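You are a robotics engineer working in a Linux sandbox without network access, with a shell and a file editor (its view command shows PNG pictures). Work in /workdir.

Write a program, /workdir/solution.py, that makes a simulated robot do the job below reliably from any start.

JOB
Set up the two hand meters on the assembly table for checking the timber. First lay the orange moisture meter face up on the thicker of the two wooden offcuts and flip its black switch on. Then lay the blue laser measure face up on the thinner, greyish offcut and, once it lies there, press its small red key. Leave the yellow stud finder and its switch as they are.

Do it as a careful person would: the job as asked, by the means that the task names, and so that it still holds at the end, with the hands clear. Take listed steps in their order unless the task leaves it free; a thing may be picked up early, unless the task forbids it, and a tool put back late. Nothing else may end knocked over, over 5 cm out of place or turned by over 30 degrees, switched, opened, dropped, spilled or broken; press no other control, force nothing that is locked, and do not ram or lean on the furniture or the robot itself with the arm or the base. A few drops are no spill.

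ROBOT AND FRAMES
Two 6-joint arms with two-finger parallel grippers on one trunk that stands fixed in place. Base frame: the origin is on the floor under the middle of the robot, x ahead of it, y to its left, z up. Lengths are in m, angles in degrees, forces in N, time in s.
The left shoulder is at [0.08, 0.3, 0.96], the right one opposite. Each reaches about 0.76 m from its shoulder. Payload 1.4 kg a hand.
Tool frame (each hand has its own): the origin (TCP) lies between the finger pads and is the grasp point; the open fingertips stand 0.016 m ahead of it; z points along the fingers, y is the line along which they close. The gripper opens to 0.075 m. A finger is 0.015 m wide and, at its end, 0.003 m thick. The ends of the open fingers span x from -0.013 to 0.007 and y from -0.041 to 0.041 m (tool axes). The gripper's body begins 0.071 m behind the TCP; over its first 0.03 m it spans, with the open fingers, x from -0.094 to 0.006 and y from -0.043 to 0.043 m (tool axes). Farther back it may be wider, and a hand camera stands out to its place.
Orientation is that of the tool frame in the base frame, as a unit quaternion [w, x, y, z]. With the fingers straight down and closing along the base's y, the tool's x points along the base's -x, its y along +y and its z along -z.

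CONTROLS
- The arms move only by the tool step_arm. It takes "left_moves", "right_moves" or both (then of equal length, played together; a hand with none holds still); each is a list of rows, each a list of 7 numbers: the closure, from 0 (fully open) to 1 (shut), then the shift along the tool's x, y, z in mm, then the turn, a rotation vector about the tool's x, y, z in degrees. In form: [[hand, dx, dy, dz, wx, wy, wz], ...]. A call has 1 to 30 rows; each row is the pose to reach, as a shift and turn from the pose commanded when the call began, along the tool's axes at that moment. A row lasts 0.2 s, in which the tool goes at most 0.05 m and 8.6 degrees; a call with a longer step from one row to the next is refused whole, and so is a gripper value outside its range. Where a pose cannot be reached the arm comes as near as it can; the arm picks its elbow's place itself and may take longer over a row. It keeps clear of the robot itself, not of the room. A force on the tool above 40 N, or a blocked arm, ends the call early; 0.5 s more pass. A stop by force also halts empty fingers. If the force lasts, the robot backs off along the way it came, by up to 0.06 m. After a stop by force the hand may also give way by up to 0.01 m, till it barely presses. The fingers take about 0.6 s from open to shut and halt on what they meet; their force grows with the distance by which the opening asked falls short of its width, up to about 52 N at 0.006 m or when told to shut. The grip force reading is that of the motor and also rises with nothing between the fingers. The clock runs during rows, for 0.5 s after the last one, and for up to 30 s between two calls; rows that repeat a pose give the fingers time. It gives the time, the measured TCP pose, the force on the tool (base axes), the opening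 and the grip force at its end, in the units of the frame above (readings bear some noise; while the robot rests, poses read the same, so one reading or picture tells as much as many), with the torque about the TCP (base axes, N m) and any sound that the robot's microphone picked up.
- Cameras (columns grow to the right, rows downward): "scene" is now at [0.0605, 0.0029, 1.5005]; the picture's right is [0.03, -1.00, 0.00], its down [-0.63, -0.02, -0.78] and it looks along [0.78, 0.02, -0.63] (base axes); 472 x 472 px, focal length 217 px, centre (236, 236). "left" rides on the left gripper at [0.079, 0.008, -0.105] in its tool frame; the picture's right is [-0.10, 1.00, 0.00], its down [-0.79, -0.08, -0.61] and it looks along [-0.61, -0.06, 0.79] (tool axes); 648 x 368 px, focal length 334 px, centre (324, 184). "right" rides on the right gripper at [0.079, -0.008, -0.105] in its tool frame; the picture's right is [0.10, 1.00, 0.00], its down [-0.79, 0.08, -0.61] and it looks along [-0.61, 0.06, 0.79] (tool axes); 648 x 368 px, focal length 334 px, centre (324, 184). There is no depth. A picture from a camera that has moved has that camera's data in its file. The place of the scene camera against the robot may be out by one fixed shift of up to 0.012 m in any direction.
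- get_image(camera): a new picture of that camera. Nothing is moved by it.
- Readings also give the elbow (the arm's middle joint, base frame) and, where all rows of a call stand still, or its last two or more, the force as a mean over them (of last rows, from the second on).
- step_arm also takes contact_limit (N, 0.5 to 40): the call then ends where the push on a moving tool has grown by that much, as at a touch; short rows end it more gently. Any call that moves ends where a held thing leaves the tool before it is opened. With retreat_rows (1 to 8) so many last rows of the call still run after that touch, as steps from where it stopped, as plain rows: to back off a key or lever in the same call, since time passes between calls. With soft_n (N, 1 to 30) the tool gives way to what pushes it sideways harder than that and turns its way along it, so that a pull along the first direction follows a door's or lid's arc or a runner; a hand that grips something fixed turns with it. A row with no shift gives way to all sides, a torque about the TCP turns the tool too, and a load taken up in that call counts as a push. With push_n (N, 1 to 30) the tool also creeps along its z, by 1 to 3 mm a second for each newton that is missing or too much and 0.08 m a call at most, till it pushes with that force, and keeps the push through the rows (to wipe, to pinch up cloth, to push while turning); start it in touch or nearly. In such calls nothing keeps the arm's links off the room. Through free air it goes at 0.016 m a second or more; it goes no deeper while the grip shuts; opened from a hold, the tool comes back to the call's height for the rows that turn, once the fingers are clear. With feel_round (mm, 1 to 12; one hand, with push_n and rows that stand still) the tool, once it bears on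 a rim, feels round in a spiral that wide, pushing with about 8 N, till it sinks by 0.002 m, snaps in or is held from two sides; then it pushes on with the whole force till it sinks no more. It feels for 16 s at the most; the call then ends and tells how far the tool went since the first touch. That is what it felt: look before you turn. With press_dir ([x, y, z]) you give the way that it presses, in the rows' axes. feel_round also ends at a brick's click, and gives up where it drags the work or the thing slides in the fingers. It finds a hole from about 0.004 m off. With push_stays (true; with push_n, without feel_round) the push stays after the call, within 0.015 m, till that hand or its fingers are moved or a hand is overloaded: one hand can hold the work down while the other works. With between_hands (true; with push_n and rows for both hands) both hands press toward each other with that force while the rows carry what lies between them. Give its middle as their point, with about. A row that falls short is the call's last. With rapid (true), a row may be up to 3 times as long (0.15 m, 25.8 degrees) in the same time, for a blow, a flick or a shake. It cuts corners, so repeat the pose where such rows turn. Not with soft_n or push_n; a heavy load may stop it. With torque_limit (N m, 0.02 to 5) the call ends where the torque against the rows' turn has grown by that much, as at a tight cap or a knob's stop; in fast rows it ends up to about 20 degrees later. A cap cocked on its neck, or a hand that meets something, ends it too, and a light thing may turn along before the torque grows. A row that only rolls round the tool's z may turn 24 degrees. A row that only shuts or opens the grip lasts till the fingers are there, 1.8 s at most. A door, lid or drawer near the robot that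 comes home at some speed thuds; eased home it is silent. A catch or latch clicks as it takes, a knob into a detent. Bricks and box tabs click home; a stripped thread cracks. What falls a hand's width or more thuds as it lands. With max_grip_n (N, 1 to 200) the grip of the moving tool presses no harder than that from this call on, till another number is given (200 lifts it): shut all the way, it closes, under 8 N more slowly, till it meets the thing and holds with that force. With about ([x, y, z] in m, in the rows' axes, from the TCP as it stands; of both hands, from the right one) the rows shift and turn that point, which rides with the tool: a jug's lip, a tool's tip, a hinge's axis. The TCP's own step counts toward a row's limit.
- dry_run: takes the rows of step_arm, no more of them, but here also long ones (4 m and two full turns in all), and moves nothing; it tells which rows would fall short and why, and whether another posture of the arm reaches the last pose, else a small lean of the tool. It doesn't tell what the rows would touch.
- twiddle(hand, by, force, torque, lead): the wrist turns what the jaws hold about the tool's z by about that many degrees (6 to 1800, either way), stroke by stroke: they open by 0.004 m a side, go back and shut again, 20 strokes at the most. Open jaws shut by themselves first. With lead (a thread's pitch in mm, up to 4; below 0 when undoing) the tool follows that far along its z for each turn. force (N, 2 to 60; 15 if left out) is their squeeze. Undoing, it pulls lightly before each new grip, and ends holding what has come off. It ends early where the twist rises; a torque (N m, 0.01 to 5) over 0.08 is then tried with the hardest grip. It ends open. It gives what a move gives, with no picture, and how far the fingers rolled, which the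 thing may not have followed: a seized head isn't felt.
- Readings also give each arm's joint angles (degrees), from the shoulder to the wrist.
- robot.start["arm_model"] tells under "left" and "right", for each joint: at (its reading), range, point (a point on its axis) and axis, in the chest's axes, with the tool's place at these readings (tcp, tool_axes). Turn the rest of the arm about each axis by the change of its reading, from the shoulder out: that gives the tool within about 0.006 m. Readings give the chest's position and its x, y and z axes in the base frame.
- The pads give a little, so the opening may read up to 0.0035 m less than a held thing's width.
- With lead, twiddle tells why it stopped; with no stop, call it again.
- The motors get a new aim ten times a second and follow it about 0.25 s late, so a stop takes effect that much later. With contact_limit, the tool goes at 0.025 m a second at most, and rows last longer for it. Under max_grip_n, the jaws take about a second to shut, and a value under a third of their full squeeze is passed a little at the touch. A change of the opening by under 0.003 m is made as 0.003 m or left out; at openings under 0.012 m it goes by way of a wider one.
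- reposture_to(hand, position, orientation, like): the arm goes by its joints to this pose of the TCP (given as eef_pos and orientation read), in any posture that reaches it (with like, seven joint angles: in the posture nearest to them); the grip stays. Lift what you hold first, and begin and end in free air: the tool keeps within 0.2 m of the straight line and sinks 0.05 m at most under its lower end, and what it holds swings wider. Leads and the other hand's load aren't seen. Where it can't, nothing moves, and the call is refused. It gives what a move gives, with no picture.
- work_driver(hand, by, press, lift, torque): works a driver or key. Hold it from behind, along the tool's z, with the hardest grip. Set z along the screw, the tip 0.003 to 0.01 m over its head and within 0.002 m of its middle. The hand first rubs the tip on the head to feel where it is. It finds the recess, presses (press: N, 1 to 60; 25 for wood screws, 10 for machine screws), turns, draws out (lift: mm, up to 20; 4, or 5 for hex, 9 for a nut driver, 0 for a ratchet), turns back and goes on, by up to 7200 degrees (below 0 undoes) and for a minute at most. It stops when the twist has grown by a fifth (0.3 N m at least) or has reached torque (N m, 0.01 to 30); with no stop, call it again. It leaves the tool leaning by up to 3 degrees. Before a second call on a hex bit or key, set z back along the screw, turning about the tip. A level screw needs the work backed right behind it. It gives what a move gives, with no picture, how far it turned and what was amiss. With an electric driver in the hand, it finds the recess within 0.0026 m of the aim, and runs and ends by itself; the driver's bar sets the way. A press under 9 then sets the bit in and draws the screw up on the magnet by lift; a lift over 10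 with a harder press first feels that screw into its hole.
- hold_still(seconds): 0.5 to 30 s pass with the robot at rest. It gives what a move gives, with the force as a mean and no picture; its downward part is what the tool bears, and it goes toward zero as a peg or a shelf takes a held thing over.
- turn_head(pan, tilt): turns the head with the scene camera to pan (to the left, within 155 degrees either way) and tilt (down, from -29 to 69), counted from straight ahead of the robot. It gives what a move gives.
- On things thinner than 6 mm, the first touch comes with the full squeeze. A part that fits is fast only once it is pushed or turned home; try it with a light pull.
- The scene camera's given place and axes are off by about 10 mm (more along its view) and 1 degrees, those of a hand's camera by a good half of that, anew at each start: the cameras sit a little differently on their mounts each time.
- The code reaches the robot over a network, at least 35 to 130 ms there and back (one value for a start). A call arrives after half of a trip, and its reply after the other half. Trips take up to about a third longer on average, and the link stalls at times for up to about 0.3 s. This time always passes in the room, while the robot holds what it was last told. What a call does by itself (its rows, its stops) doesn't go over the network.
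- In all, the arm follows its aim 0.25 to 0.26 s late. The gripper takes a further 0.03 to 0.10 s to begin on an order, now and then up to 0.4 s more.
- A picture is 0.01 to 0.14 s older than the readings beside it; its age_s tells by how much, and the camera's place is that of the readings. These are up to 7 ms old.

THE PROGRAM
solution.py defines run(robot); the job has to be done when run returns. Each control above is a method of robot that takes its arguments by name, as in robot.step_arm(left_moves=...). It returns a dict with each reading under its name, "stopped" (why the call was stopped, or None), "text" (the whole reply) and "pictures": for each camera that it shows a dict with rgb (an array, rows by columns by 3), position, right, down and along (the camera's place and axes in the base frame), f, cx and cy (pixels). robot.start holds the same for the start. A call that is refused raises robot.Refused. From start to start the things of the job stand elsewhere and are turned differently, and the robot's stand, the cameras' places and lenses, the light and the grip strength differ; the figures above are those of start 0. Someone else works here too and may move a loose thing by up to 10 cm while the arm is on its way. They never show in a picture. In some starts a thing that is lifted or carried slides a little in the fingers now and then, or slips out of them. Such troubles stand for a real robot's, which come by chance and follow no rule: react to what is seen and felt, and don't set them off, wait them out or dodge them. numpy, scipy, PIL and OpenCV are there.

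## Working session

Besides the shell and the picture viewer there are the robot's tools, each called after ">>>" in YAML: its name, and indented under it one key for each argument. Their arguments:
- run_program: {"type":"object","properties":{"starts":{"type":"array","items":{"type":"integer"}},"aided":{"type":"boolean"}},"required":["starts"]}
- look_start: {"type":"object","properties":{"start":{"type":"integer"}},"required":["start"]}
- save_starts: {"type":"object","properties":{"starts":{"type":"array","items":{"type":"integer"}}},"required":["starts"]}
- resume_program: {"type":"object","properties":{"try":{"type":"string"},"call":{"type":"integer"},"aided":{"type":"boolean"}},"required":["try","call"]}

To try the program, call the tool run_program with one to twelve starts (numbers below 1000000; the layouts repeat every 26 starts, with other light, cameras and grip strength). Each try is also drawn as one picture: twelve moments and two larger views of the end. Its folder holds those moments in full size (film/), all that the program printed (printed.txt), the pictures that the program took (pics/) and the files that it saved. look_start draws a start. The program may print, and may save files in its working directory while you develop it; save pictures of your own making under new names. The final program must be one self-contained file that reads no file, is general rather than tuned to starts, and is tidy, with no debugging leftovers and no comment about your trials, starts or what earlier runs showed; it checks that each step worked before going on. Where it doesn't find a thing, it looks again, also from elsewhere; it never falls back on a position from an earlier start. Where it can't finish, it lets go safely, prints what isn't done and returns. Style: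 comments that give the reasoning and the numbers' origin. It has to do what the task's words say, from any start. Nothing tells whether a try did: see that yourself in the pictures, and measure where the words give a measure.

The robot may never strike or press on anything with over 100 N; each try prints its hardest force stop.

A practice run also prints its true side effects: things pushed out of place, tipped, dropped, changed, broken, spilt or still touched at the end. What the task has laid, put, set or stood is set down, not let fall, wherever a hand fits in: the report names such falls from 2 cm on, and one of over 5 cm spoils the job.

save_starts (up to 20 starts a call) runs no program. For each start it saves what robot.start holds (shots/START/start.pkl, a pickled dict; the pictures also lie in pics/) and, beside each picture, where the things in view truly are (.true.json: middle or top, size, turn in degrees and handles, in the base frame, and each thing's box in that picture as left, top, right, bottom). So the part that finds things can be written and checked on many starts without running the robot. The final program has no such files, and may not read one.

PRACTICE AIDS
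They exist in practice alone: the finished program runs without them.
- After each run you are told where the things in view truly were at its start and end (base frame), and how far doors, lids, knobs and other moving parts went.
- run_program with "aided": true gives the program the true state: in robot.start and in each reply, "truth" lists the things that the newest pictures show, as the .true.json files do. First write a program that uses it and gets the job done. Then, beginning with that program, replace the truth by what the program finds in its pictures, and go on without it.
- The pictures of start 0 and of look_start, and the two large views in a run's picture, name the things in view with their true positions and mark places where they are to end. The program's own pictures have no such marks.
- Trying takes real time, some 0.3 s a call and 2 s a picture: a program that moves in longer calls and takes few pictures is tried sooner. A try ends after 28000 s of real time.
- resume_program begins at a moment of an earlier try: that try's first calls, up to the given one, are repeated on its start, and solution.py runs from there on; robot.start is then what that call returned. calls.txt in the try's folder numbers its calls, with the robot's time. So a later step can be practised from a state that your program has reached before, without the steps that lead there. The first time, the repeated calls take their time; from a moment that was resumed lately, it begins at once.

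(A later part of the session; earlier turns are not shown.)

```bash
cd /workdir/dev && cat p4.py
```

```text
# ---------------------------------------------------------------- moving an arm

METER_WEIGHT = 1.7  # N, as a meter loads the arm
GIVE = 0.0075       # m that the outstretched arm sinks for each newton, from the joints' stiffness


class Setback(Exception):
    """A step did not go as expected; the robot draws back and looks at the table afresh."""


class Arm:
    """One arm. The poses that it takes and gives are true ones, that is, corrected for the error of its readings."""

    def __init__(self, robot, hand):
        self.robot, self.hand, self.reply = robot, hand, robot.start
        self.aim, self.aim_known = self.reading(), True  # the pose last commanded, from which the next rows count
        self.error = np.eye(4)                           # the true tool frame in the one that is read
        self.opening, self.lift = OPEN_GAP, 0.0          # the gap and the upward pull (N) last commanded
        self.parked = False
        # The camera's pose in the tool frame, as given and as measured in the pictures of the wide open fingers.
        self.open_pictures = [robot.start["pictures"][hand]]
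        self.given_mount = self.mount = inv(self.reading()) @ camera_frame(self.open_pictures[0])

    def reading(self):
        w, x, y, z = self.reply[f"{self.hand}_orientation"]
        return frame(Rotation.from_quat([x, y, z, w]).as_matrix(), self.reply[f"{self.hand}_eef_pos"])

    def pose(self):
        return self.reading() @ self.error

    def gap(self):
        return self.reply[f"{self.hand}_finger_gap"]

    def miss(self, target):
        return np.linalg.norm((self.pose() - target)[:3, 3])

    def angles(self, pose):
        return joints(self.hand, pose @ inv(self.error))[0]

    def strain(self, poses):
        return strain(self.hand, poses @ inv(self.error))

    def bearing(self, point):
        """Direction of the point from the shoulder."""
        return np.degrees(np.arctan2(*(point - shoulder(self.hand))[1::-1]))

    def play(self, aims):
        """Send the aims as rows, within the limits of 0.05 m, 8.6 degrees and 30 rows; returns what the replies said."""
        poses = []
        for aim in aims:
            poses += line(poses[-1] if poses else self.aim, aim, 0.045, 8.0)
        said = ""
        for first in range(0, len(poses), 30):
            batch = poses[first:first + 30]
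            steps = np.array([difference(self.aim, pose) for pose in batch])
            rows = np.c_[np.full(len(batch), 1 - self.opening / OPEN_GAP), 1000 * steps[:, :3], np.degrees(steps[:, 3:])]
            self.reply = self.robot.step_arm(**{f"{self.hand}_moves": rows.tolist()})
            self.aim, self.parked = batch[-1], False
            said += self.reply["text"]
            if self.reply["stopped"] or "out of reach" in self.reply["text"]:
                self.aim, self.lift, self.aim_known = self.reading(), 0.0, False
                raise Setback(self.reply["stopped"] or f"the {self.hand} arm fell short")
        return said

    def follow(self, path, lift=0.0):
        """Go through the poses, a row each, and end pulling upward with `lift` newtons.

        Friction holds each joint short of its aim, so a joint that has more than 0.1 degrees (0.0017 rad) to go is
        aimed beyond by its play. The force readings are too rough to press by; but the joints are springs, so a
        known force comes from aiming off by its torques over their stiffness.
        """
        now, aims = joints(self.hand, self.reading())[0], []
        for pose, force in zip(path, np.linspace(self.lift, lift, len(path) + 1)[1:]):
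            wanted = self.angles(pose)
            aim = wanted + PLAY * np.clip((wanted - now) / 0.0017, -1, 1)
            now = np.clip(now, aim - PLAY, aim + PLAY)
            heights = np.array([tool_at(self.hand, wanted + 1e-4 * unit)[2, 3] for unit in np.eye(6)])
            aim += force * (heights - tool_at(self.hand, wanted)[2, 3]) / 1e-4 / STIFFNESS
            # The aim must itself be a pose that the arm can take: elbow not straight, wrist short of its stops.
            aim[2], aim[3:] = max(aim[2], FOREARM_BEND + 0.12), aim[3:].clip(-WRIST_RANGE - 0.06, WRIST_RANGE + 0.06)
            aims.append(tool_at(self.hand, aim))
        self.lift = lift
        return self.play(aims + aims[-1:])

    def go(self, *stops, step=0.03, degrees=5.5, lift=0.0):
        """Move through the stops along straight lines."""
        path = [self.pose()]
        for stop in stops:
            path += line(path[-1], stop, step, degrees)
        return self.follow(path[1:], lift)

    def arc(self, start, end):
        """Poses from start to end with all joints turning evenly, which never leaves their range."""
        a, b = self.angles(start), self.angles(end)
        count = max(len(line(start, end, 0.035, 6.0)), 2)
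        return [tool_at(self.hand, a + (b - a) * k / count) @ self.error for k in range(1, count + 1)]

    def folded(self, pose):
        """Waiting pose in the same direction as the given one, 0.16 m above the table and short of its edge."""
        swing = np.degrees(self.angles(pose)[0])
        return tool(shoulder(self.hand) + turn("z", swing) @ (0.31, 0, 0.10), swing, 20)

    def travel(self, target, boxes):
        """Move through free air to the target, arching over the things as far as need be."""
        start = self.pose()
        lead = self.arc(start, self.folded(target)) if self.parked else []
        start, options = (lead or [start])[-1], []
        for rise in (0, 0.03, 0.06):
            stops = [raised(start, rise), raised(target, rise)]
            stops = [start] + [stop for stop in stops if rise and np.isfinite(self.strain(stop))] + [target]
            path = [pose for a, b in zip(stops, stops[1:]) for pose in self.arc(a, b)]
            # Room counts up to 0.012 m; beyond that the lowest arch wins.
            options.append((min(hand_clearance(np.array(path), self.opening, boxes).min(), 0.012) - 0.03 * rise, path))
        self.follow(lead + max(options, key=lambda option: option[0])[1])

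    def set_opening(self, opening):
        self.opening = opening
        self.play([self.aim] * 2)

    def anchor(self, pose):
        """Name a pose outright. Rows only count from the last aim, which is unknown once a call has ended early."""
        x, y, z, w = Rotation.from_matrix(pose[:3, :3]).as_quat()
        try:
            self.reply = self.robot.reposture_to(hand=self.hand, position=pose[:3, 3].tolist(), orientation=[w, x, y, z],
                                                 like=list(self.reply[f"{self.hand}_joint angles"]))
        except self.robot.Refused:
            return
        if not self.reply["stopped"]:
            self.aim, self.aim_known = pose, True

    def park(self, boxes):
        """Swing the arm out to its side, clear of the table and of the head camera's view."""
        if self.parked:
            return
        side = HANDS[self.hand]
        if self.pose()[2, 3] < TABLE_Z:  # hanging in front of the table: come up well short of its edge
            self.go(tool((0.31, 0.3 * side, 1.0), 0, 0), step=0.04)
        else:
            self.travel(self.folded(self.pose()), boxes)
        self.opening, rest = OPEN_GAP, tool((0.24, 0.47 * side, 1.0), 45 * side, 0)
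        self.follow(self.arc(self.pose(), rest))
        if not self.aim_known or self.miss(rest) > 0.02:
            self.anchor(rest @ inv(self.error))
        self.parked = True

    def view(self):
        """A picture from the hand, with the fingers masked. Each one taken with open fingers improves the mount."""
        picture = self.robot.get_image(camera=self.hand)["pictures"][self.hand]
        if self.gap() > OPEN_GAP - 0.001:
            self.open_pictures.append(picture)
            self.mount = fit_mount(self.open_pictures, self.given_mount)
        view = View(picture, self.pose() @ self.mount)
        for points in (finger(FINGER_HULL, -1, self.gap()), finger(FINGER_HULL, 1, self.gap()), PALM):
            view.cover(apply(self.pose(), points), 3)
        view.classify()
        return view

    def silhouette(self):
        """Point clouds that enclose the hand, the forearm and the upper arm."""
        ball = rounded_box((0.12, 0.12, 0.12), 0.06, 0)
        wrist, elbow = apply(self.pose(), -WRIST_TO_TCP) + ball, self.reply[f"{self.hand}_elbow"] + ball
        hand = apply(self.pose(), np.vstack([finger_points(self.gap()), HAND_POINTS]))
        return [np.vstack(pair) for pair in ((hand, wrist), (wrist, elbow), (elbow, shoulder(self.hand) + ball))]

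    def level(self, meter, pose, height):
        """Take the error of the readings from a meter that was seen in this pose and must lie flat at this height.

        Returns the meter's pose as it follows from the new error. The readings are out by 6 degrees or so at
        the most, which makes 0.017 m from wrist to fingertips. If they would have to be out by 1.4 times that,
        the meter leans on something, and all stays as it was.
        """
        reading = self.reading()
        raw = reading @ inv(self.pose()) @ pose
        axis = 1 + np.argmax(np.abs(raw[2, 1:3]))  # its face or, if it has fallen over, a side is up
        tilt = np.cross(raw[:3, axis] * np.sign(raw[2, axis]), UP)
        if np.linalg.norm(tilt) > np.radians(8.5):
            return pose
        change = about(reading[:3, 3], Rotation.from_rotvec(tilt).as_matrix())
        rise = height - apply(change @ raw, meter.hull)[:, 2].min()
        if abs(rise) > 0.024:
            return pose
        change = shifted(change, rise * UP)
        self.error = inv(reading) @ change @ reading
        return change @ raw

    def withdraw(self, distance=APPROACH):
        self.go(backed(self.pose(), distance), step=0.018)

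    def relax(self):
        """Take the push off, so that the arm does not spring when the fingers open."""
        self.follow([self.pose()] * 3)


# ---------------------------------------------------------------- the job

HEAD_POSES = (3, 48), (-22, 48), (28, 48)  # pan and tilt toward the middle of the work area, then to either side
OVERRUN = 4.0     # the lever is led this far beyond its stop, to make up for the give of wrist and pads
HOLD_DOWN = 8.0   # N; the lever is stiff enough to tip the light meter over unless that is pressed onto the wood
KEY_PUSH = 7.0    # N on top of what aiming past the key's top gives; enough for its spring, and harmless to the meter
DIGITS = 0.06     # the least contrast of digits on the display; a blank one shows only the camera's grain
ROUNDS = 24       # an undisturbed job needs five to seven
SETBACKS = 6      # so many in a row, and the job is given up


def on_top(pose, base_pose, margin):
    """Whether the middle of a meter lies over the offcut, at least the margin inside its rim."""
    return (np.abs(apply(inv(base_pose), pose[:3, 3])[:2]) < OFFCUT_HALF - margin).all()


def lifted(view, pose, offcut):
    """Where a meter that seems to lie on the table is, if it really lies as high as the offcut's top."""
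    middle = apply(pose, 0.02 * UP)  # of what shows of it, which is mostly its face
    return shifted(pose, view.along_ray(middle, middle[2] + offcut.height))


class Job:
    def __init__(self, robot):
        self.robot = robot
        self.arms = [Arm(robot, hand) for hand in HANDS]
        self.world, self.portraits = {}, {}  # each thing's pose, and each offcut's portrait
        self.scene_shift = np.zeros(3)       # how far the head camera's places differ from a hand camera's
        self.front = None                    # x of the nearest thing as first found: the table reaches at least so far
        self.view = None                     # the newest picture from a hand in which a meter was measured
        self.operated, self.key_tried = set(), False
        self.setbacks = 0                    # in a row

    # ---- seeing

    def scene_view(self):
        picture = self.robot.get_image(camera="scene")["pictures"]["scene"]
        view = View(picture, shifted(camera_frame(picture), self.scene_shift))
        for arm in self.arms:
            for points in arm.silhouette():
                view.cover(points, 1)
        view.classify()
        return view

    def overviews(self):
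        """Pictures of the work area: from the head, turned several ways, then from each hand."""
        for pan, tilt in HEAD_POSES:
            self.robot.turn_head(pan=pan, tilt=tilt)
            yield self.scene_view(), True
        for arm in self.arms:
            side = HANDS[arm.hand]
            arm.travel(tool((0.37, 0.22 * side, 1.06), -25 * side, 20), obstacles(self.world))
            view = arm.view()
            arm.park(obstacles(self.world))
            yield view, False

    def spot_offcuts(self, view, meters):
        """The offcuts' poses, or nothing unless both are seen.

        They are searched for once and then followed by their portraits, which works with a meter on top, too. Bare, an
        offcut matches its portrait by 0.6 or more; a meter hides and shades so much that a third of that may be left.
        In a search an offcut scores 0.75 or more and a patch of table up to 0.6; the bar drops if nothing is found.
        """
        poses = {}
        for name, (detail, seen) in self.portraits.items():
            pose, match = follow_offcut(view, OFFCUTS[name], self.world[name], detail, seen)
            loaded = any(on_top(lifted(view, meter, OFFCUTS[name]), pose, 0.0) for meter in meters)
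            if match > (0.1 if loaded else 0.25):
                poses[name] = pose
        if len(poses) < len(OFFCUTS):
            poses, quality = find_offcuts(view, poses)
            if quality < 0.68 - 0.05 * min(self.setbacks, 3):
                return {}
        for name, pose in poses.items():
            if pose is not self.world.get(name):
                self.world[name], self.portraits[name] = pose, portrait(view, OFFCUTS[name], pose)
        return poses

    def spot(self, view, from_head, found):
        """Add what this picture shows to the things found so far."""
        meters = {name: find_meter(view, METERS[name], TABLE_Z, 0.002, WORK_MIDDLE, WORK_SPREAD) for name in BASES}
        meters = {name: pose for name, pose in meters.items() if pose is not None}
        for name, pose in meters.items():
            view.cover(apply(pose, METERS[name].hull), 2)
        if from_head and not found:
            found.update(self.spot_offcuts(view, meters.values()))
        if not found:
            return
        # One picture does not tell height: a meter that would lie over an offcut at that offcut's height is on it.
        for name, pose in meters.items():
            for base, offcut in OFFCUTS.items():
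                if on_top(lifted(view, pose, offcut), found[base], 0.0):
                    meters[name] = lifted(view, pose, offcut)
            found.setdefault(name, meters[name])
        # These two matter only as obstacles. The stud finder is in the way only between the offcuts, and looking
< truncated lines 291-329 >
...ply(pose, meter.middle) - apply(expected, meter.middle)) * (1, 1, 0)
        if np.linalg.norm(shift) > tolerance:
            arm.error = error
            raise Setback(f"the {name} has been moved")
        self.view, self.world[name] = view, pose
        if abs(pose[2, 3] - expected[2, 3]) < 0.005 and pose[2, 2] > 0.999:  # it lies as the head camera supposed
            self.scene_shift += shift
            self.front += shift[0]
            for other in self.world.keys() - {name}:
                self.world[other] = shifted(self.world[other], shift)

    def come_up(self, arm, name):
        """Look at the whole meter from the hand.

        Head and hand can disagree by 0.05 m, mostly through the readings' tilt. If the shift is larger and a fresh
        survey does not cure it, it is their error after all, so the tolerance widens with each setback.
        """
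        arm.opening = OPEN_GAP
        arm.travel(look_pose(self.world, name, arm), obstacles(self.world))
        self.look(arm, name, survey_meter, 0.055 + 0.025 * self.setbacks)

    def line_up(self, arm, name, local):
        """Bring the tool to a pose in the meter's frame, measuring the meter again from there.

        The readings' error changes with posture, so only a look from close by is good to a few millimetres.
        A miss of up to 0.006 m is made up on the way in.
        """
        arm.travel(self.world[name] @ local, obstacles(self.world))
        for _ in range(3):
            self.look(arm, name, track_meter, 0.02)
            if arm.miss(self.world[name] @ local) < 0.006:
                break
            arm.go(self.world[name] @ local, step=0.015)
        if arm.miss(self.world[name] @ local) > 0.015:
            raise Setback(f"the arm cannot line up with the {name}")

    # ---- moving a meter

    def pick(self, arm, name, route):
        """Come down round the meter and close on it. Asking for 0.009 m less than its width gives the full squeeze."""
        arm.opening = route.opening
        self.line_up(arm, name, backed(route.pick, APPROACH))
        target = self.world[name] @ route.pick
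        arm.go(backed(target, 0.04), target, step=0.014)
        if arm.miss(target) > 0.01:
            raise Setback(f"the fingers did not come down round the {name}")
        arm.set_opening(route.width - 0.009)
        if not -0.004 < arm.gap() - route.width < 0.008:
            raise Setback(f"the fingers did not get the {name}")

    def check_hold(self, arm, name):
        """Empty fingers close to the gap that they were told."""
        if arm.gap() < arm.opening + 0.003:
            raise Setback(f"the {name} slipped out")

    def hover(self, arm, name, start, end, grip):
        """Carry the meter from its place at the tool pose `start` to just over its place at `end`."""
        path = carry_path(self.world, name, arm, start, end, grip)
        if path is None:
            raise Setback(f"the arm cannot lift the {name} high enough")
        (up, over), load = path, METER_WEIGHT
        for _ in range(3):  # friction may hold the loaded arm low; pull harder until it is really up
            arm.go(up, step=0.015, lift=load)
            self.check_hold(arm, name)
            sag = up[2, 3] - arm.pose()[2, 3]
            if sag < 0.006:
                break
            load += sag / GIVE
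        if sag > HEADROOM / 2:
            raise Setback(f"the {name} did not come up")
        arm.go(over, step=0.02, degrees=4, lift=load)
        self.check_hold(arm, name)

    def touch_down(self, arm, name, end):
        """Let the meter down and press it on lightly; returns whether it rests at the height of its place.

        Aimed 0.008 m lower and relieved of the load, the hand would sink about 0.015 m through free air. If it stays
        nearly the thin offcut's thickness too high, something else is in the way.
        """
        arm.go(end, step=0.005, lift=METER_WEIGHT)
        self.check_hold(arm, name)
        arm.follow([shifted(end, -0.002 * k * UP) for k in (1, 2, 3, 4)], lift=-1.2)
        return -0.012 < arm.pose()[2, 3] - end[2, 3] < 0.017

    def release(self, arm):
        arm.relax()
        arm.set_opening(min(arm.gap() + 0.018, OPEN_GAP))
        arm.withdraw()

    def lay_on_offcut(self, arm, name, end, grip):
        """Touch down on the offcut if it is still under the hovering meter; returns whether it was.

        It may have been moved since the survey. Two clear long edges in the hand's picture settle that. If they
        do not show, the meter itself feels for wood 0.028 m to either side of its place, a little more than half
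        its width, so that it is never let go on a rim.
        """
        base = self.world[BASES[name]]
        view = arm.view()
        view.cover(apply(arm.pose() @ inv(grip), METERS[name].hull), 8)
        shift, strength = check_offcut(view, OFFCUTS[BASES[name]], base)
        if strength > 0.55:
            return self.touch_down(arm, name, shifted(end, shift))
        start = end
        for side in (-1, 1):
            beside = shifted(end, 0.028 * side * base[:3, 1])
            if can_deliver(self.world, name, arm, start, beside, grip):
                self.hover(arm, name, start, beside, grip)
                if not self.touch_down(arm, name, beside):
                    return False
                start = beside
        self.hover(arm, name, start, end, grip)
        return self.touch_down(arm, name, end)

    def lay_aside(self, arm, name, end, grip):
        """Touch down on the table, well away from the offcut, which may lie 0.1 m to any side of where it was.

        That, half the offcut's width and room for the meter make 0.18 m. With the hand empty, the next survey
        can see where the offcut has gone.
        """
        base = BASES[name]
        pose, _ = follow_offcut(self.scene_view(), OFFCUTS[base], self.world[base], *self.portraits[base])
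        spots, costs = table_spots({**self.world, base: pose}, name, self.front)
        costs += ((0.18 - np.abs(apply(inv(self.world[base]), spots[:, :3, 3])[:, 1])).clip(0) / 0.03) ** 2
        for _ in range(3):
            start = shifted(arm.pose(), max(end[2, 3] - arm.pose()[2, 3], 0) * UP)
            spot = best_goal(self.world, name, arm, start, grip, spots, costs)
            if spot is None:
                break
            end = spot @ grip
            self.hover(arm, name, start, end, grip)
            if self.touch_down(arm, name, end):
                return
            costs[np.linalg.norm((spots - spot)[:, :2, 3], axis=1) < 0.06] = np.inf
        raise Setback(f"there is no free place for the {name}")

    def relocate(self, arm, name, route):
        """Carry the meter along its route and set it down."""
        base, grip = BASES[name], route.grip
        on_base = inv(self.world[base]) @ route.goal  # the looks while picking shift the scene, and the goal with it
        self.pick(arm, name, route)
        goal = self.world[base] @ on_base
        end = goal @ grip
        self.hover(arm, name, self.world[name] @ route.pick, end, grip)
        arrived = (self.lay_on_offcut(arm, name, end, grip) if on_top(goal, self.world[base], 0)
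                   else self.touch_down(arm, name, end))
        if not arrived:
            self.lay_aside(arm, name, end, grip)
        self.world[name] = arm.pose() @ inv(grip)
        self.release(arm)
        if not arrived:
            del self.portraits[base]  # it may be of a mere patch of table, so the offcut is searched for afresh
            raise Setback(f"the {name}'s place was not as it had been seen")

    # ---- working the controls

    def work_lever(self, arm, heading, lean):
        """Pinch the lever, press the meter down through it and turn the hand about the hinge.

        A push against the lever would only slide the meter along. The hand cannot tilt through the whole throw of 50
        degrees, so it goes in strokes of up to 30, where it can between tilts of 24 and 54 degrees.
        """
        tilts = pinch_range(self.world, arm, heading)
        if len(tilts) < 2:
            raise Setback("the switch is out of reach")
        low = max(tilts[0], min(24, tilts[-1] - 30))
        longest = min(tilts[-1] - low, 30)
        self.line_up(arm, MOISTURE, backed(pinch(heading, low + 3, 0), 0.05))
        meter, clear = self.world[MOISTURE], 0.034  # an opening that leaves 0.01 m on either side of the lever
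        count = int(np.ceil((LEVER_THROW + OVERRUN - lean) / longest))
        for left in range(count, 0, -1):
            stroke = min((LEVER_THROW + OVERRUN - lean) / left, longest + 1)
            start = meter @ pinch(heading, low + stroke if heading == 0 else low, lean)
            arm.opening = clear
            if left == count:
                arm.go(backed(start, 0.035), step=0.015, degrees=4)
            arm.go(start, step=0.01, degrees=4)
            arm.set_opening(0.006)  # 0.0076 m less than the lever's width: the full squeeze
            if abs(arm.gap() - LEVER_SIZE[1]) > 0.004:
                raise Setback("the fingers did not get the switch")
            held = inv(meter) @ arm.pose()
            arm.follow([meter @ held] * 3, lift=-HOLD_DOWN)
            angles = np.linspace(0, stroke, int(stroke / 2.5) + 2)[1:]
            arm.follow([meter @ about(LEVER_PIVOT, turn("y", angle)) @ held for angle in angles], lift=-HOLD_DOWN)
            lean += np.degrees(Rotation.from_matrix((inv(meter) @ arm.pose() @ inv(held))[:3, :3]).as_rotvec()[1])
            arm.relax()
            arm.set_opening(clear)
        arm.withdraw(0.04)

    def flip_switch(self, arm, heading):
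        """Work the lever until it is seen at its far stop.

        A picture tells its lean to about 2 degrees. Short strokes lose a little each, so a second pass may be needed.
        If it seems slightly short even after a third, the picture is at fault and not the lever.
        """
        lean = lever_lean(self.view, self.world[MOISTURE])
        for _ in range(3):
            if lean < LEVER_THROW - 2:
                self.work_lever(arm, heading, lean)
                self.come_up(arm, MOISTURE)
                lean = lever_lean(self.view, self.world[MOISTURE])
        if lean < LEVER_THROW - 7:
            raise Setback("the switch did not go over")
        self.operated.add(MOISTURE)

    def press_key(self, arm, local):
        """Press the key with the shut fingertips; a click or digits on the display show that it took.

        It is not pressed again if an interrupted try has already lit the display.
        """
        if not (self.key_tried and digit_contrast(self.view, METERS[LASER], self.world[LASER]) > DIGITS):
            self.line_up(arm, LASER, backed(local, 0.05))
            arm.opening = 0.0
            arm.go(self.world[LASER] @ shifted(local, 0.012 * UP), step=0.012)
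            self.look(arm, LASER, track_meter, 0.02)  # a last look from just above, as the key is only 0.018 m across
            target, self.key_tried = self.world[LASER] @ local, True
            said = arm.go(shifted(target, 0.01 * UP), target, step=0.004)
            said += arm.follow([shifted(target, -0.003 * UP)] * 6, lift=-KEY_PUSH)
            arm.follow([target] * 3 + [shifted(target, 0.006 * UP)])
            arm.withdraw()
            self.come_up(arm, LASER)
            if "click" not in said and digit_contrast(self.view, METERS[LASER], self.world[LASER]) < DIGITS:
                raise Setback("the key did not take")
        self.operated.add(LASER)

    # ---- the order of things

    def laid(self, name):
        """Whether the meter lies face up on its offcut, level within 6 degrees.

        While its control is still to be worked, that has to be well over the wood too, or the push would tip it.
        """
        pose, base = self.world[name], self.world[BASES[name]]
        control = pose @ frame(pos=LEVER_PIVOT if name == MOISTURE else KEY_TOP)
        level = pose[2, 2] > 0.995 and abs(pose[2, 3] - TABLE_Z - OFFCUTS[BASES[name]].height) < 0.008
        if name in self.operated:
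            return level and on_top(pose, base, 0.005)
        return level and on_top(pose, base, 0.015) and on_top(control, base, 0.01)

    def next_move(self, name, movers):
        """The arm for the meter's next move and a function that makes it, or None."""
        if self.laid(name):
            planner, work = (plan_switch, self.flip_switch) if name == MOISTURE else (plan_key, self.press_key)
            plan = planner(self.world, movers)
            if plan:
                return plan[0], partial(work, *plan)
            if planner(self.world, self.arms):  # the other hand can work it where it lies
                return None
        route = plan_move(self.world, name, self.front, self.arms, movers)
        return route and (route.arm, partial(self.relocate, route.arm, name, route))

    def advance(self, name):
        """Make the meter's next move, planned again once the hand that is to make it has had its own look."""
        move = self.next_move(name, self.arms)
        nearest = min(self.arms, key=lambda arm: abs(arm.bearing(self.world[name][:3, 3])))
        for arm in sorted(self.arms, key=lambda arm: arm is not (move[0] if move else nearest)):
            self.come_up(arm, name)
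            move = self.next_move(name, [arm])
            if move:
                return move[1]()
            arm.park(obstacles(self.world))
        raise Setback(f"no hand can reach the {name}")

    def let_go(self):
        """Set down whatever a hand still holds, and draw the hands back."""
        for arm in self.arms:
            pose = arm.pose()
            if arm.gap() > arm.opening + 0.003:
                if arm.gap() > 0.02:  # a meter, not the lever; the soft arm yields if the meter lands early
                    arm.go(shifted(pose, (TABLE_Z + GRIP_HEIGHT - pose[2, 3]) * UP), step=0.005)
                self.release(arm)
            elif not arm.parked and TABLE_Z < pose[2, 3] < 1.0:
                arm.withdraw()

    def undone(self):
        """The meters that are not yet set up, in the order that the job asks for."""
        return [name for name in BASES if not (name in self.operated and self.laid(name))]


def run(robot):
    job = Job(robot)
    for _ in range(ROUNDS):
        try:
            job.let_go()
            job.survey()
            if not job.undone():
                return
            job.advance(job.undone()[0])
            job.setbacks = 0
        except (Setback, robot.Refused) as setback:
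            print(f"Setback: {setback}.")
            job.setbacks += 1
            if job.setbacks == SETBACKS:
                break
    for step in (job.let_go, job.survey):
        try:
            step()
        except (Setback, robot.Refused) as setback:
            print(f"While stopping: {setback}.")
    for name in job.undone():
        print(f"Not done: the {name} is not set up on the {BASES[name]}.")
```

>>> run_program:
  starts: [265,269,270,271,272,273]

```text
start 265: the program ran to its end; ended at 285 s after 137 calls; force stops 0; side effects: none; picture: runs/040_start265/film.png
truly, at the start (base frame, m): moisture meter middle [0.627, -0.153, 0.914], turned 76.0 degrees; stud offcut middle [0.574, -0.275, 0.919], turned 172.0 degrees; laser measure middle [0.523, -0.04, 0.914], turned -68.0 degrees; floor plank offcut middle [0.508, 0.136, 0.91], turned -72.0 degrees; stud finder middle [0.745, -0.165, 0.915], turned -3.0 degrees; dust cloth middle [0.624, 0.449, 0.902], its own corners [[0.494, 0.566, 0.901], [0.505, 0.327, 0.902], [0.747, 0.337, 0.901], [0.735, 0.572, 0.901]], 100% lying open; smoke detector middle [0.61, -0.472, 0.918], turned -90.0 degrees; smoke detector battery cover middle [0.634, -0.472, 0.939], turned to -0.0 degrees (shut 0.0, open 110.0); magnetic catch middle [0.535, 0.595, 0.68], turned -90.0 degrees; nine volt battery middle [0.571, -0.581, 0.908], turned -70.0 degrees; batteries drawer middle [0.654, -0.3, 0.7], slid to 0.0 (shut 0.0, open 0.34); wood dowel middle [0.554, 0.664, 0.68], turned -85.0 degrees
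truly, at the end (base frame, m): moisture meter middle [0.568, -0.272, 0.952], turned 83.0 degrees; stud offcut middle [0.574, -0.275, 0.919], turned 172.0 degrees; moisture meter switch middle [0.59, -0.274, 0.977], turned to 50.0 degrees (shut 0.0, open 50.0); laser measure middle [0.51, 0.128, 0.934], turned -160.0 degrees; floor plank offcut middle [0.508, 0.136, 0.91], turned -72.0 degrees; laser measure m button middle [0.505, 0.14, 0.952], slid to -0.0 (shut 0.0, open 0.004); stud finder middle [0.745, -0.165, 0.915], turned -3.0 degrees; smoke detector test button middle [0.578, -0.472, 0.94], slid to -0.0 (shut 0.0, open 0.004); nine volt battery middle [0.571, -0.581, 0.908], turned -70.0 degrees; smoke detector middle [0.61, -0.472, 0.918], turned -90.0 degrees; dust cloth middle [0.624, 0.449, 0.902], its own corners [[0.494, 0.566, 0.901], [0.505, 0.327, 0.902], [0.747, 0.337, 0.901], [0.735, 0.572, 0.901]], 100% lying open; smoke detector battery cover middle [0.634, -0.472, 0.939], turned to -0.0 degrees (shut 0.0, open 110.0)
truly, parts that move: smoke detector battery cover turns from 0 (shut) to 110 (open) degrees: -0 at the start, -0 to -0 on the way, -0 at the end; batteries drawer slides from 0 (shut) to 340 (open) mm: 0 at the start, 0 to 0 on the way, 0 at the end; moisture meter switch turns from 0 (shut) to 50 (open) degrees: -0 at the start, -0 to 50 on the way, 50 at the end; laser measure m button slides from 0 (shut) to 4 (open) mm: -0 at the start, -0 to 4 on the way, -0 at the end; stud finder switch turns from 0 (shut) to 50 (open) degrees: -0 at the start, -0 to -0 on the way, -0 at the end; bulb test board switch turns from 0 (shut) to 50 (open) degrees: -0 at the start, -0 to -0 on the way, -0 at the end; smoke detector test button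 slides from 0 (shut) to 4 (open) mm: -0 at the start, -0 to -0 on the way, -0 at the end; tag printer print button slides from 0 (shut) to 4 (open) mm: -0 at the start, -0 to -0 on the way, -0 at the end
Setback: the thick offcut is not in sight.
Setback: the thick offcut is not in sight.
Setback: the thick offcut is not in sight.

start 269: the program ran to its end; ended at 171 s after 85 calls; force stops 0; side effects: none; picture: runs/040_start269/film.png
truly, at the start (base frame, m): moisture meter middle [0.578, -0.063, 0.914], turned -81.0 degrees; stud offcut middle [0.639, -0.192, 0.919], turned -3.0 degrees; laser measure middle [0.594, 0.036, 0.914], turned 90.0 degrees; floor plank offcut middle [0.687, 0.179, 0.91], turned 155.0 degrees; stud finder middle [0.763, -0.049, 0.915], turned -14.0 degrees; smoke detector middle [0.66, -0.357, 0.918], turned -90.0 degrees; dust cloth middle [0.674, 0.399, 0.902], its own corners [[0.544, 0.516, 0.901], [0.555, 0.277, 0.902], [0.797, 0.287, 0.901], [0.785, 0.522, 0.901]], 100% lying open; smoke detector battery cover middle [0.684, -0.357, 0.939], turned to -0.0 degrees (shut 0.0, open 110.0); dry cell middle [0.639, -0.172, 0.681], turned -90.0 degrees; batteries drawer middle [0.704, -0.35, 0.7], slid to 0.0 (shut 0.0, open 0.34); magnetic catch middle [0.622, 0.544, 0.68], turned -96.0 degrees; wood dowel middle [0.63, 0.616, 0.68], turned -92.0 degrees
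truly, at the end (base frame, m): moisture meter middle [0.644, -0.195, 0.952], turned -90.0 degrees; stud offcut middle [0.639, -0.192, 0.919], turned -3.0 degrees; moisture meter switch middle [0.622, -0.195, 0.977], turned to 50.0 degrees (shut 0.0, open 50.0); laser measure middle [0.676, 0.187, 0.934], turned 71.0 degrees; floor plank offcut middle [0.687, 0.179, 0.91], turned 155.0 degrees; laser measure m button middle [0.687, 0.183, 0.952], slid to -0.0 (shut 0.0, open 0.004); stud finder middle [0.763, -0.049, 0.915], turned -14.0 degrees; smoke detector test button middle [0.628, -0.357, 0.94], slid to -0.0 (shut 0.0, open 0.004); nine volt battery middle [0.621, -0.631, 0.908], turned -70.0 degrees; smoke detector middle [0.66, -0.357, 0.918], turned -90.0 degrees
truly, parts that move: smoke detector battery cover turns from 0 (shut) to 110 (open) degrees: -0 at the start, -0 to -0 on the way, -0 at the end; batteries drawer slides from 0 (shut) to 340 (open) mm: 0 at the start, 0 to 0 on the way, 0 at the end; smoke detector test button slides from 0 (shut) to 4 (open) mm: -0 at the start, -0 to -0 on the way, -0 at the end; moisture meter switch turns from 0 (shut) to 50 (open) degrees: -0 at the start, -0 to 50 on the way, 50 at the end; laser measure m button slides from 0 (shut) to 4 (open) mm: -0 at the start, -0 to 4 on the way, -0 at the end; stud finder switch turns from 0 (shut) to 50 (open) degrees: -0 at the start, -0 to -0 on the way, -0 at the end; bulb test board switch turns from 0 (shut) to 50 (open) degrees: -0 at the start, -0 to -0 on the way, -0 at the end; tag printer print button slides from 0 (shut) to 4 (open) mm: -0 at the start, -0 to -0 on the way, -0 at the end

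start 270: the program ran to its end; ended at 186 s after 99 calls; force stops 0; side effects: none; picture: runs/040_start270/film.png
truly, at the start (base frame, m): moisture meter middle [0.617, 0.05, 0.914], turned -90.0 degrees; stud offcut middle [0.617, -0.05, 0.919], turned -177.0 degrees; laser measure middle [0.614, 0.147, 0.914], turned -120.0 degrees; floor plank offcut middle [0.654, 0.31, 0.91], turned -4.0 degrees; stud finder middle [0.757, 0.129, 0.915], turned -21.0 degrees; smoke detector test button middle [0.628, -0.23, 0.94], slid to -0.0 (shut 0.0, open 0.004); smoke detector middle [0.66, -0.23, 0.918], turned -90.0 degrees; smoke detector battery cover middle [0.684, -0.23, 0.939], turned to -0.0 degrees (shut 0.0, open 110.0); batteries drawer middle [0.704, -0.15, 0.7], slid to 0.0 (shut 0.0, open 0.34); dust cloth middle [0.674, 0.599, 0.902], its own corners [[0.544, 0.716, 0.901], [0.555, 0.477, 0.902], [0.797, 0.487, 0.901], [0.785, 0.722, 0.901]], 100% lying open; dry cell middle [0.639, 0.028, 0.681], turned -90.0 degrees; work gloves middle [0.773, -0.551, 0.913], turned -2.0 degrees
truly, at the end (base frame, m): moisture meter middle [0.585, -0.059, 0.952], turned -97.0 degrees; stud offcut middle [0.617, -0.05, 0.919], turned -177.0 degrees; moisture meter switch middle [0.564, -0.057, 0.977], turned to 49.8 degrees (shut 0.0, open 50.0); laser measure middle [0.654, 0.306, 0.934], turned -95.0 degrees; floor plank offcut middle [0.654, 0.31, 0.91], turned -4.0 degrees; laser measure m button middle [0.642, 0.307, 0.952], slid to -0.0 (shut 0.0, open 0.004); stud finder middle [0.757, 0.129, 0.915], turned -21.0 degrees; nine volt battery middle [0.621, -0.431, 0.908], turned -70.0 degrees
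truly, parts that move: smoke detector test button slides from 0 (shut) to 4 (open) mm: -0 at the start, -0 to -0 on the way, -0 at the end; smoke detector battery cover turns from 0 (shut) to 110 (open) degrees: -0 at the start, -0 to -0 on the way, -0 at the end; batteries drawer slides from 0 (shut) to 340 (open) mm: 0 at the start, 0 to 0 on the way, 0 at the end; moisture meter switch turns from 0 (shut) to 50 (open) degrees: -0 at the start, -0 to 50 on the way, 49.8 at the end; laser measure m button slides from 0 (shut) to 4 (open) mm: -0 at the start, -0 to 4 on the way, -0 at the end; stud finder switch turns from 0 (shut) to 50 (open) degrees: -0 at the start, -0 to -0 on the way, -0 at the end; bulb test board switch turns from 0 (shut) to 50 (open) degrees: -0 at the start, -0 to -0 on the way, -0 at the end; tag printer print button slides from 0 (shut) to 4 (open) mm: -0 at the start, -0 to -0 on the way, -0 at the end

start 271: the program ran to its end; ended at 179 s after 93 calls; force stops 0; side effects: none; picture: runs/040_start271/film.png
truly, at the start (base frame, m): moisture meter middle [0.541, 0.025, 0.914], turned -102.0 degrees; stud offcut middle [0.567, -0.117, 0.919], turned -170.0 degrees; laser measure middle [0.563, 0.159, 0.914], turned 80.0 degrees; floor plank offcut middle [0.642, 0.325, 0.91], turned 179.0 degrees; stud finder middle [0.699, 0.116, 0.915], turned -151.0 degrees; smoke detector middle [0.61, -0.288, 0.918], turned -90.0 degrees; smoke detector battery cover middle [0.634, -0.288, 0.939], turned to -0.0 degrees (shut 0.0, open 110.0); nine volt battery middle [0.571, -0.481, 0.908], turned -70.0 degrees; batteries drawer middle [0.654, -0.2, 0.7], slid to 0.0 (shut 0.0, open 0.34); dry cell middle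 [0.558, -0.093, 0.681], turned -87.0 degrees; dust cloth middle [0.624, 0.549, 0.902], its own corners [[0.494, 0.666, 0.901], [0.505, 0.427, 0.902], [0.747, 0.437, 0.901], [0.735, 0.672, 0.901]], 100% lying open; dry cell middle [0.558, -0.023, 0.681], turned -86.0 degrees; work gloves middle [0.723, -0.601, 0.913], turned -2.0 degrees
truly, at the end (base frame, m): moisture meter middle [0.583, -0.105, 0.952], turned -80.0 degrees; stud offcut middle [0.567, -0.117, 0.919], turned -170.0 degrees; laser measure middle [0.622, 0.321, 0.934], turned 91.0 degrees; floor plank offcut middle [0.642, 0.325, 0.91], turned 179.0 degrees; laser measure m button middle [0.634, 0.321, 0.952], slid to -0.0 (shut 0.0, open 0.004); stud finder middle [0.699, 0.116, 0.915], turned -151.0 degrees; nine volt battery middle [0.571, -0.481, 0.908], turned -70.0 degrees; dust cloth middle [0.624, 0.549, 0.902], its own corners [[0.494, 0.666, 0.901], [0.505, 0.427, 0.902], [0.747, 0.437, 0.901], [0.735, 0.672, 0.901]], 100% lying open; smoke detector middle [0.61, -0.288, 0.918], turned -90.0 degrees; smoke detector battery cover middle [0.634, -0.288, 0.939], turned to -0.0 degrees (shut 0.0, open 110.0)
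truly, parts that move: smoke detector battery cover turns from 0 (shut) to 110 (open) degrees: -0 at the start, -0 to -0 on the way, -0 at the end; batteries drawer slides from 0 (shut) to 340 (open) mm: 0 at the start, 0 to 0 on the way, 0 at the end; moisture meter switch turns from 0 (shut) to 50 (open) degrees: -0 at the start, -0 to 50 on the way, 50 at the end; laser measure m button slides from 0 (shut) to 4 (open) mm: -0 at the start, -0 to 4 on the way, -0 at the end; stud finder switch turns from 0 (shut) to 50 (open) degrees: -0 at the start, -0 to -0 on the way, -0 at the end; bulb test board switch turns from 0 (shut) to 50 (open) degrees: -0 at the start, -0 to -0 on the way, -0 at the end; tag printer cover turns from 0 (shut) to 90 (open) degrees: -0 at the start, -0 to -0 on the way, -0 at the end; tag printer print button slides from 0 (shut) to 4 (open) mm: -0 at the start, -0 to -0 on the way, -0 at the end

start 272: the program ran to its end; ended at 285 s after 162 calls; force stops 0; side effects: none; picture: runs/040_start272/film.png
truly, at the start (base frame, m): moisture meter middle [0.559, -0.115, 0.914], turned 87.0 degrees; stud offcut middle [0.65, -0.246, 0.919], turned 3.0 degrees; laser measure middle [0.627, -0.005, 0.914], turned 128.0 degrees; floor plank offcut middle [0.601, 0.184, 0.91], turned -33.0 degrees; stud finder middle [0.771, -0.067, 0.915], turned 90.0 degrees; smoke detector middle [0.66, -0.398, 0.918], turned -90.0 degrees; dust cloth middle [0.674, 0.499, 0.902], its own corners [[0.544, 0.616, 0.901], [0.555, 0.377, 0.902], [0.797, 0.387, 0.901], [0.785, 0.622, 0.901]], 100% lying open; batteries drawer middle [0.704, -0.25, 0.7], slid to 0.0 (shut 0.0, open 0.34)
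truly, at the end (base frame, m): moisture meter middle [0.686, -0.241, 0.952], turned 91.0 degrees; stud offcut middle [0.65, -0.246, 0.919], turned 3.0 degrees; laser measure middle [0.601, 0.186, 0.934], turned 56.0 degrees; floor plank offcut middle [0.601, 0.184, 0.91], turned -33.0 degrees; laser measure m button middle [0.611, 0.18, 0.952], slid to -0.0 (shut 0.0, open 0.004); stud finder middle [0.771, -0.067, 0.915], turned 90.0 degrees; nine volt battery middle [0.621, -0.531, 0.908], turned -70.0 degrees; smoke detector test button middle [0.628, -0.398, 0.94], slid to -0.0 (shut 0.0, open 0.004); smoke detector middle [0.66, -0.398, 0.918], turned -90.0 degrees; dust cloth middle [0.674, 0.499, 0.902], its own corners [[0.544, 0.616, 0.901], [0.555, 0.377, 0.902], [0.797, 0.387, 0.901], [0.785, 0.622, 0.901]], 100% lying open; smoke detector battery cover middle [0.684, -0.398, 0.939], turned to -0.0 degrees (shut 0.0, open 110.0)
truly, parts that move: batteries drawer slides from 0 (shut) to 340 (open) mm: 0 at the start, 0 to 0 on the way, 0 at the end; smoke detector battery cover turns from 0 (shut) to 110 (open) degrees: -0 at the start, -0 to -0 on the way, -0 at the end; moisture meter switch turns from 0 (shut) to 50 (open) degrees: -0 at the start, -0 to 50 on the way, 50 at the end; laser measure m button slides from 0 (shut) to 4 (open) mm: -0 at the start, -0 to 4 on the way, -0 at the end; stud finder switch turns from 0 (shut) to 50 (open) degrees: -0 at the start, -0 to -0 on the way, -0 at the end; bulb test board switch turns from 0 (shut) to 50 (open) degrees: -0 at the start, -0 to -0 on the way, -0 at the end; smoke detector test button slides from 0 (shut) to 4 (open) mm: -0 at the start, -0 to -0 on the way, -0 at the end; tag printer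 print button slides from 0 (shut) to 4 (open) mm: -0 at the start, -0 to -0 on the way, -0 at the end
Setback: the fingers did not get the switch.

start 273: the program ran to its end; ended at 180 s after 91 calls; force stops 0; side effects: none; picture: runs/040_start273/film.png
truly, at the start (base frame, m): moisture meter middle [0.51, 0.096, 0.914], turned 53.0 degrees; stud offcut middle [0.551, -0.06, 0.919], turned -173.0 degrees; laser measure middle [0.469, 0.245, 0.914], turned 178.0 degrees; floor plank offcut middle [0.658, 0.354, 0.91], turned -175.0 degrees; stud finder middle [0.704, 0.139, 0.915], turned -168.0 degrees; smoke detector test button middle [0.578, -0.218, 0.94], slid to -0.0 (shut 0.0, open 0.004); smoke detector middle [0.61, -0.218, 0.918], turned -90.0 degrees; wire nut middle [0.536, -0.287, 0.687], turned -73.0 degrees; wire nut middle [0.537, -0.325, 0.687], turned -104.0 degrees; nine volt battery middle [0.571, -0.481, 0.908], turned -70.0 degrees; smoke detector battery cover middle [0.634, -0.218, 0.939], turned to -0.0 degrees (shut 0.0, open 110.0); dry cell middle [0.557, -0.166, 0.681], turned -89.0 degrees; dry cell middle [0.558, -0.093, 0.681], turned -87.0 degrees; batteries drawer middle [0.654, -0.2, 0.7], slid to 0.0 (shut 0.0, open 0.34); dry cell middle [0.558, -0.023, 0.681], turned -86.0 degrees; dust cloth middle [0.624, 0.549, 0.902], its own corners [[0.494, 0.666, 0.901], [0.505, 0.427, 0.902], [0.747, 0.437, 0.901], [0.735, 0.672, 0.901]], 100% lying open
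truly, at the end (base frame, m): moisture meter middle [0.533, -0.059, 0.952], turned 83.0 degrees; stud offcut middle [0.551, -0.06, 0.919], turned -174.0 degrees; laser measure middle [0.639, 0.36, 0.934], turned -91.0 degrees; floor plank offcut middle [0.658, 0.354, 0.91], turned -175.0 degrees; laser measure m button middle [0.627, 0.36, 0.952], slid to -0.0 (shut 0.0, open 0.004); stud finder middle [0.704, 0.139, 0.915], turned -168.0 degrees; nine volt battery middle [0.571, -0.481, 0.908], turned -70.0 degrees; dust cloth middle [0.624, 0.549, 0.902], its own corners [[0.494, 0.666, 0.901], [0.505, 0.427, 0.902], [0.747, 0.437, 0.901], [0.735, 0.672, 0.901]], 100% lying open; smoke detector middle [0.61, -0.218, 0.918], turned -90.0 degrees
truly, parts that move: smoke detector test button slides from 0 (shut) to 4 (open) mm: -0 at the start, -0 to -0 on the way, -0 at the end; smoke detector battery cover turns from 0 (shut) to 110 (open) degrees: -0 at the start, -0 to -0 on the way, -0 at the end; batteries drawer slides from 0 (shut) to 340 (open) mm: 0 at the start, 0 to 0 on the way, 0 at the end; moisture meter switch turns from 0 (shut) to 50 (open) degrees: -0 at the start, -0 to 50 on the way, 50 at the end; stud finder switch turns from 0 (shut) to 50 (open) degrees: -0 at the start, -0 to -0 on the way, -0 at the end; bulb test board switch turns from 0 (shut) to 50 (open) degrees: -0 at the start, -0 to -0 on the way, -0 at the end; laser measure m button slides from 0 (shut) to 4 (open) mm: -0 at the start, -0 to 4 on the way, -0 at the end; tag printer cover turns from 0 (shut) to 90 (open) degrees: -0 at the start, -0 to -0 on the way, -0 at the end
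```

```bash
cd /workdir && cat dev/lg.sh; sh dev/lg.sh runs/040_start265 | head -120; ls runs/040_start265 runs/040_start265/pics | head -80
```

```text
for d in "$@"; do echo "== $d"; grep -E "OFFCUTS|CHECK|LEVER|DIGITS|SETBACK|!!|END|lay_aside$|touch_down<f" $d/log.txt | cut -c1-130 | sed "s/  */ /g;s/touch_down<f n4 lift -1.2 miss/td/;s/ D 0.*//;s/ None.*//;s/(0\..*//" | tr "\n" ";"; echo; done
== runs/040_start265
 OFFCUTS q 0.80 ; CHECK #15 q 0.72 [0. 0.] ; #17 r td [0.8 0.4 5.3]; OFFCUTS q 0.48 ; OFFCUTS q 0.37 ; OFFCUTS q 0.44 ;SETBACK #36 the thick offcut is not in sight ; OFFCUTS q 0.37 ; OFFCUTS q 0.31 ; OFFCUTS q 0.41 ;SETBACK #50 the thick offcut is not in sight ; OFFCUTS q 0.39 ; OFFCUTS q 0.41 ; OFFCUTS q 0.41 ;SETBACK #64 the thick offcut is not in sight ; OFFCUTS q 0.44 ; LEVER -24.0; LEVER 25.0; CHECK #101 q 0.50 [12.5 4.3] ; #105 l td [ 5.3 -1.5 7.3]; #109 l td [ 5.3 -1.3 8.3]; #113 l td [ 5.8 -1.5 7.1]; !! 129;END cpu 82;
runs/040_start265:
calls.txt
film
film.png
log.txt
pics
printed.txt
rec.pkl
solution.py

runs/040_start265/pics:
000_left.json
000_left.png
000_right.json
000_right.png
000_scene.json
000_scene.png
007_scene.json
007_scene.png
010_right.json
010_right.png
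013_right.json
013_right.png
019_right.json
019_right.png
030_scene.json
030_scene.png
033_scene.json
033_scene.png
036_scene.json
036_scene.png
039_left.json
039_left.png
044_right.json
044_right.png
050_scene.json
050_scene.png
052_scene.json
052_scene.png
055_scene.json
055_scene.png
058_left.json
058_left.png
063_right.json
063_right.png
068_scene.json
068_scene.png
070_scene.json
070_scene.png
072_scene.json
072_scene.png
074_left.json
074_left.png
080_right.json
080_right.png
085_scene.json
085_scene.png
087_scene.json
087_scene.png
089_right.json
089_right.png
092_right.json
092_right.png
110_right.json
110_right.png
115_scene.json
115_scene.png
117_left.json
117_left.png
120_left.json
120_left.png
126_left.json
126_left.png
148_scene.json
148_scene.png
150_left.json
150_left.png
152_left.json
152_left.png
154_left.json
```

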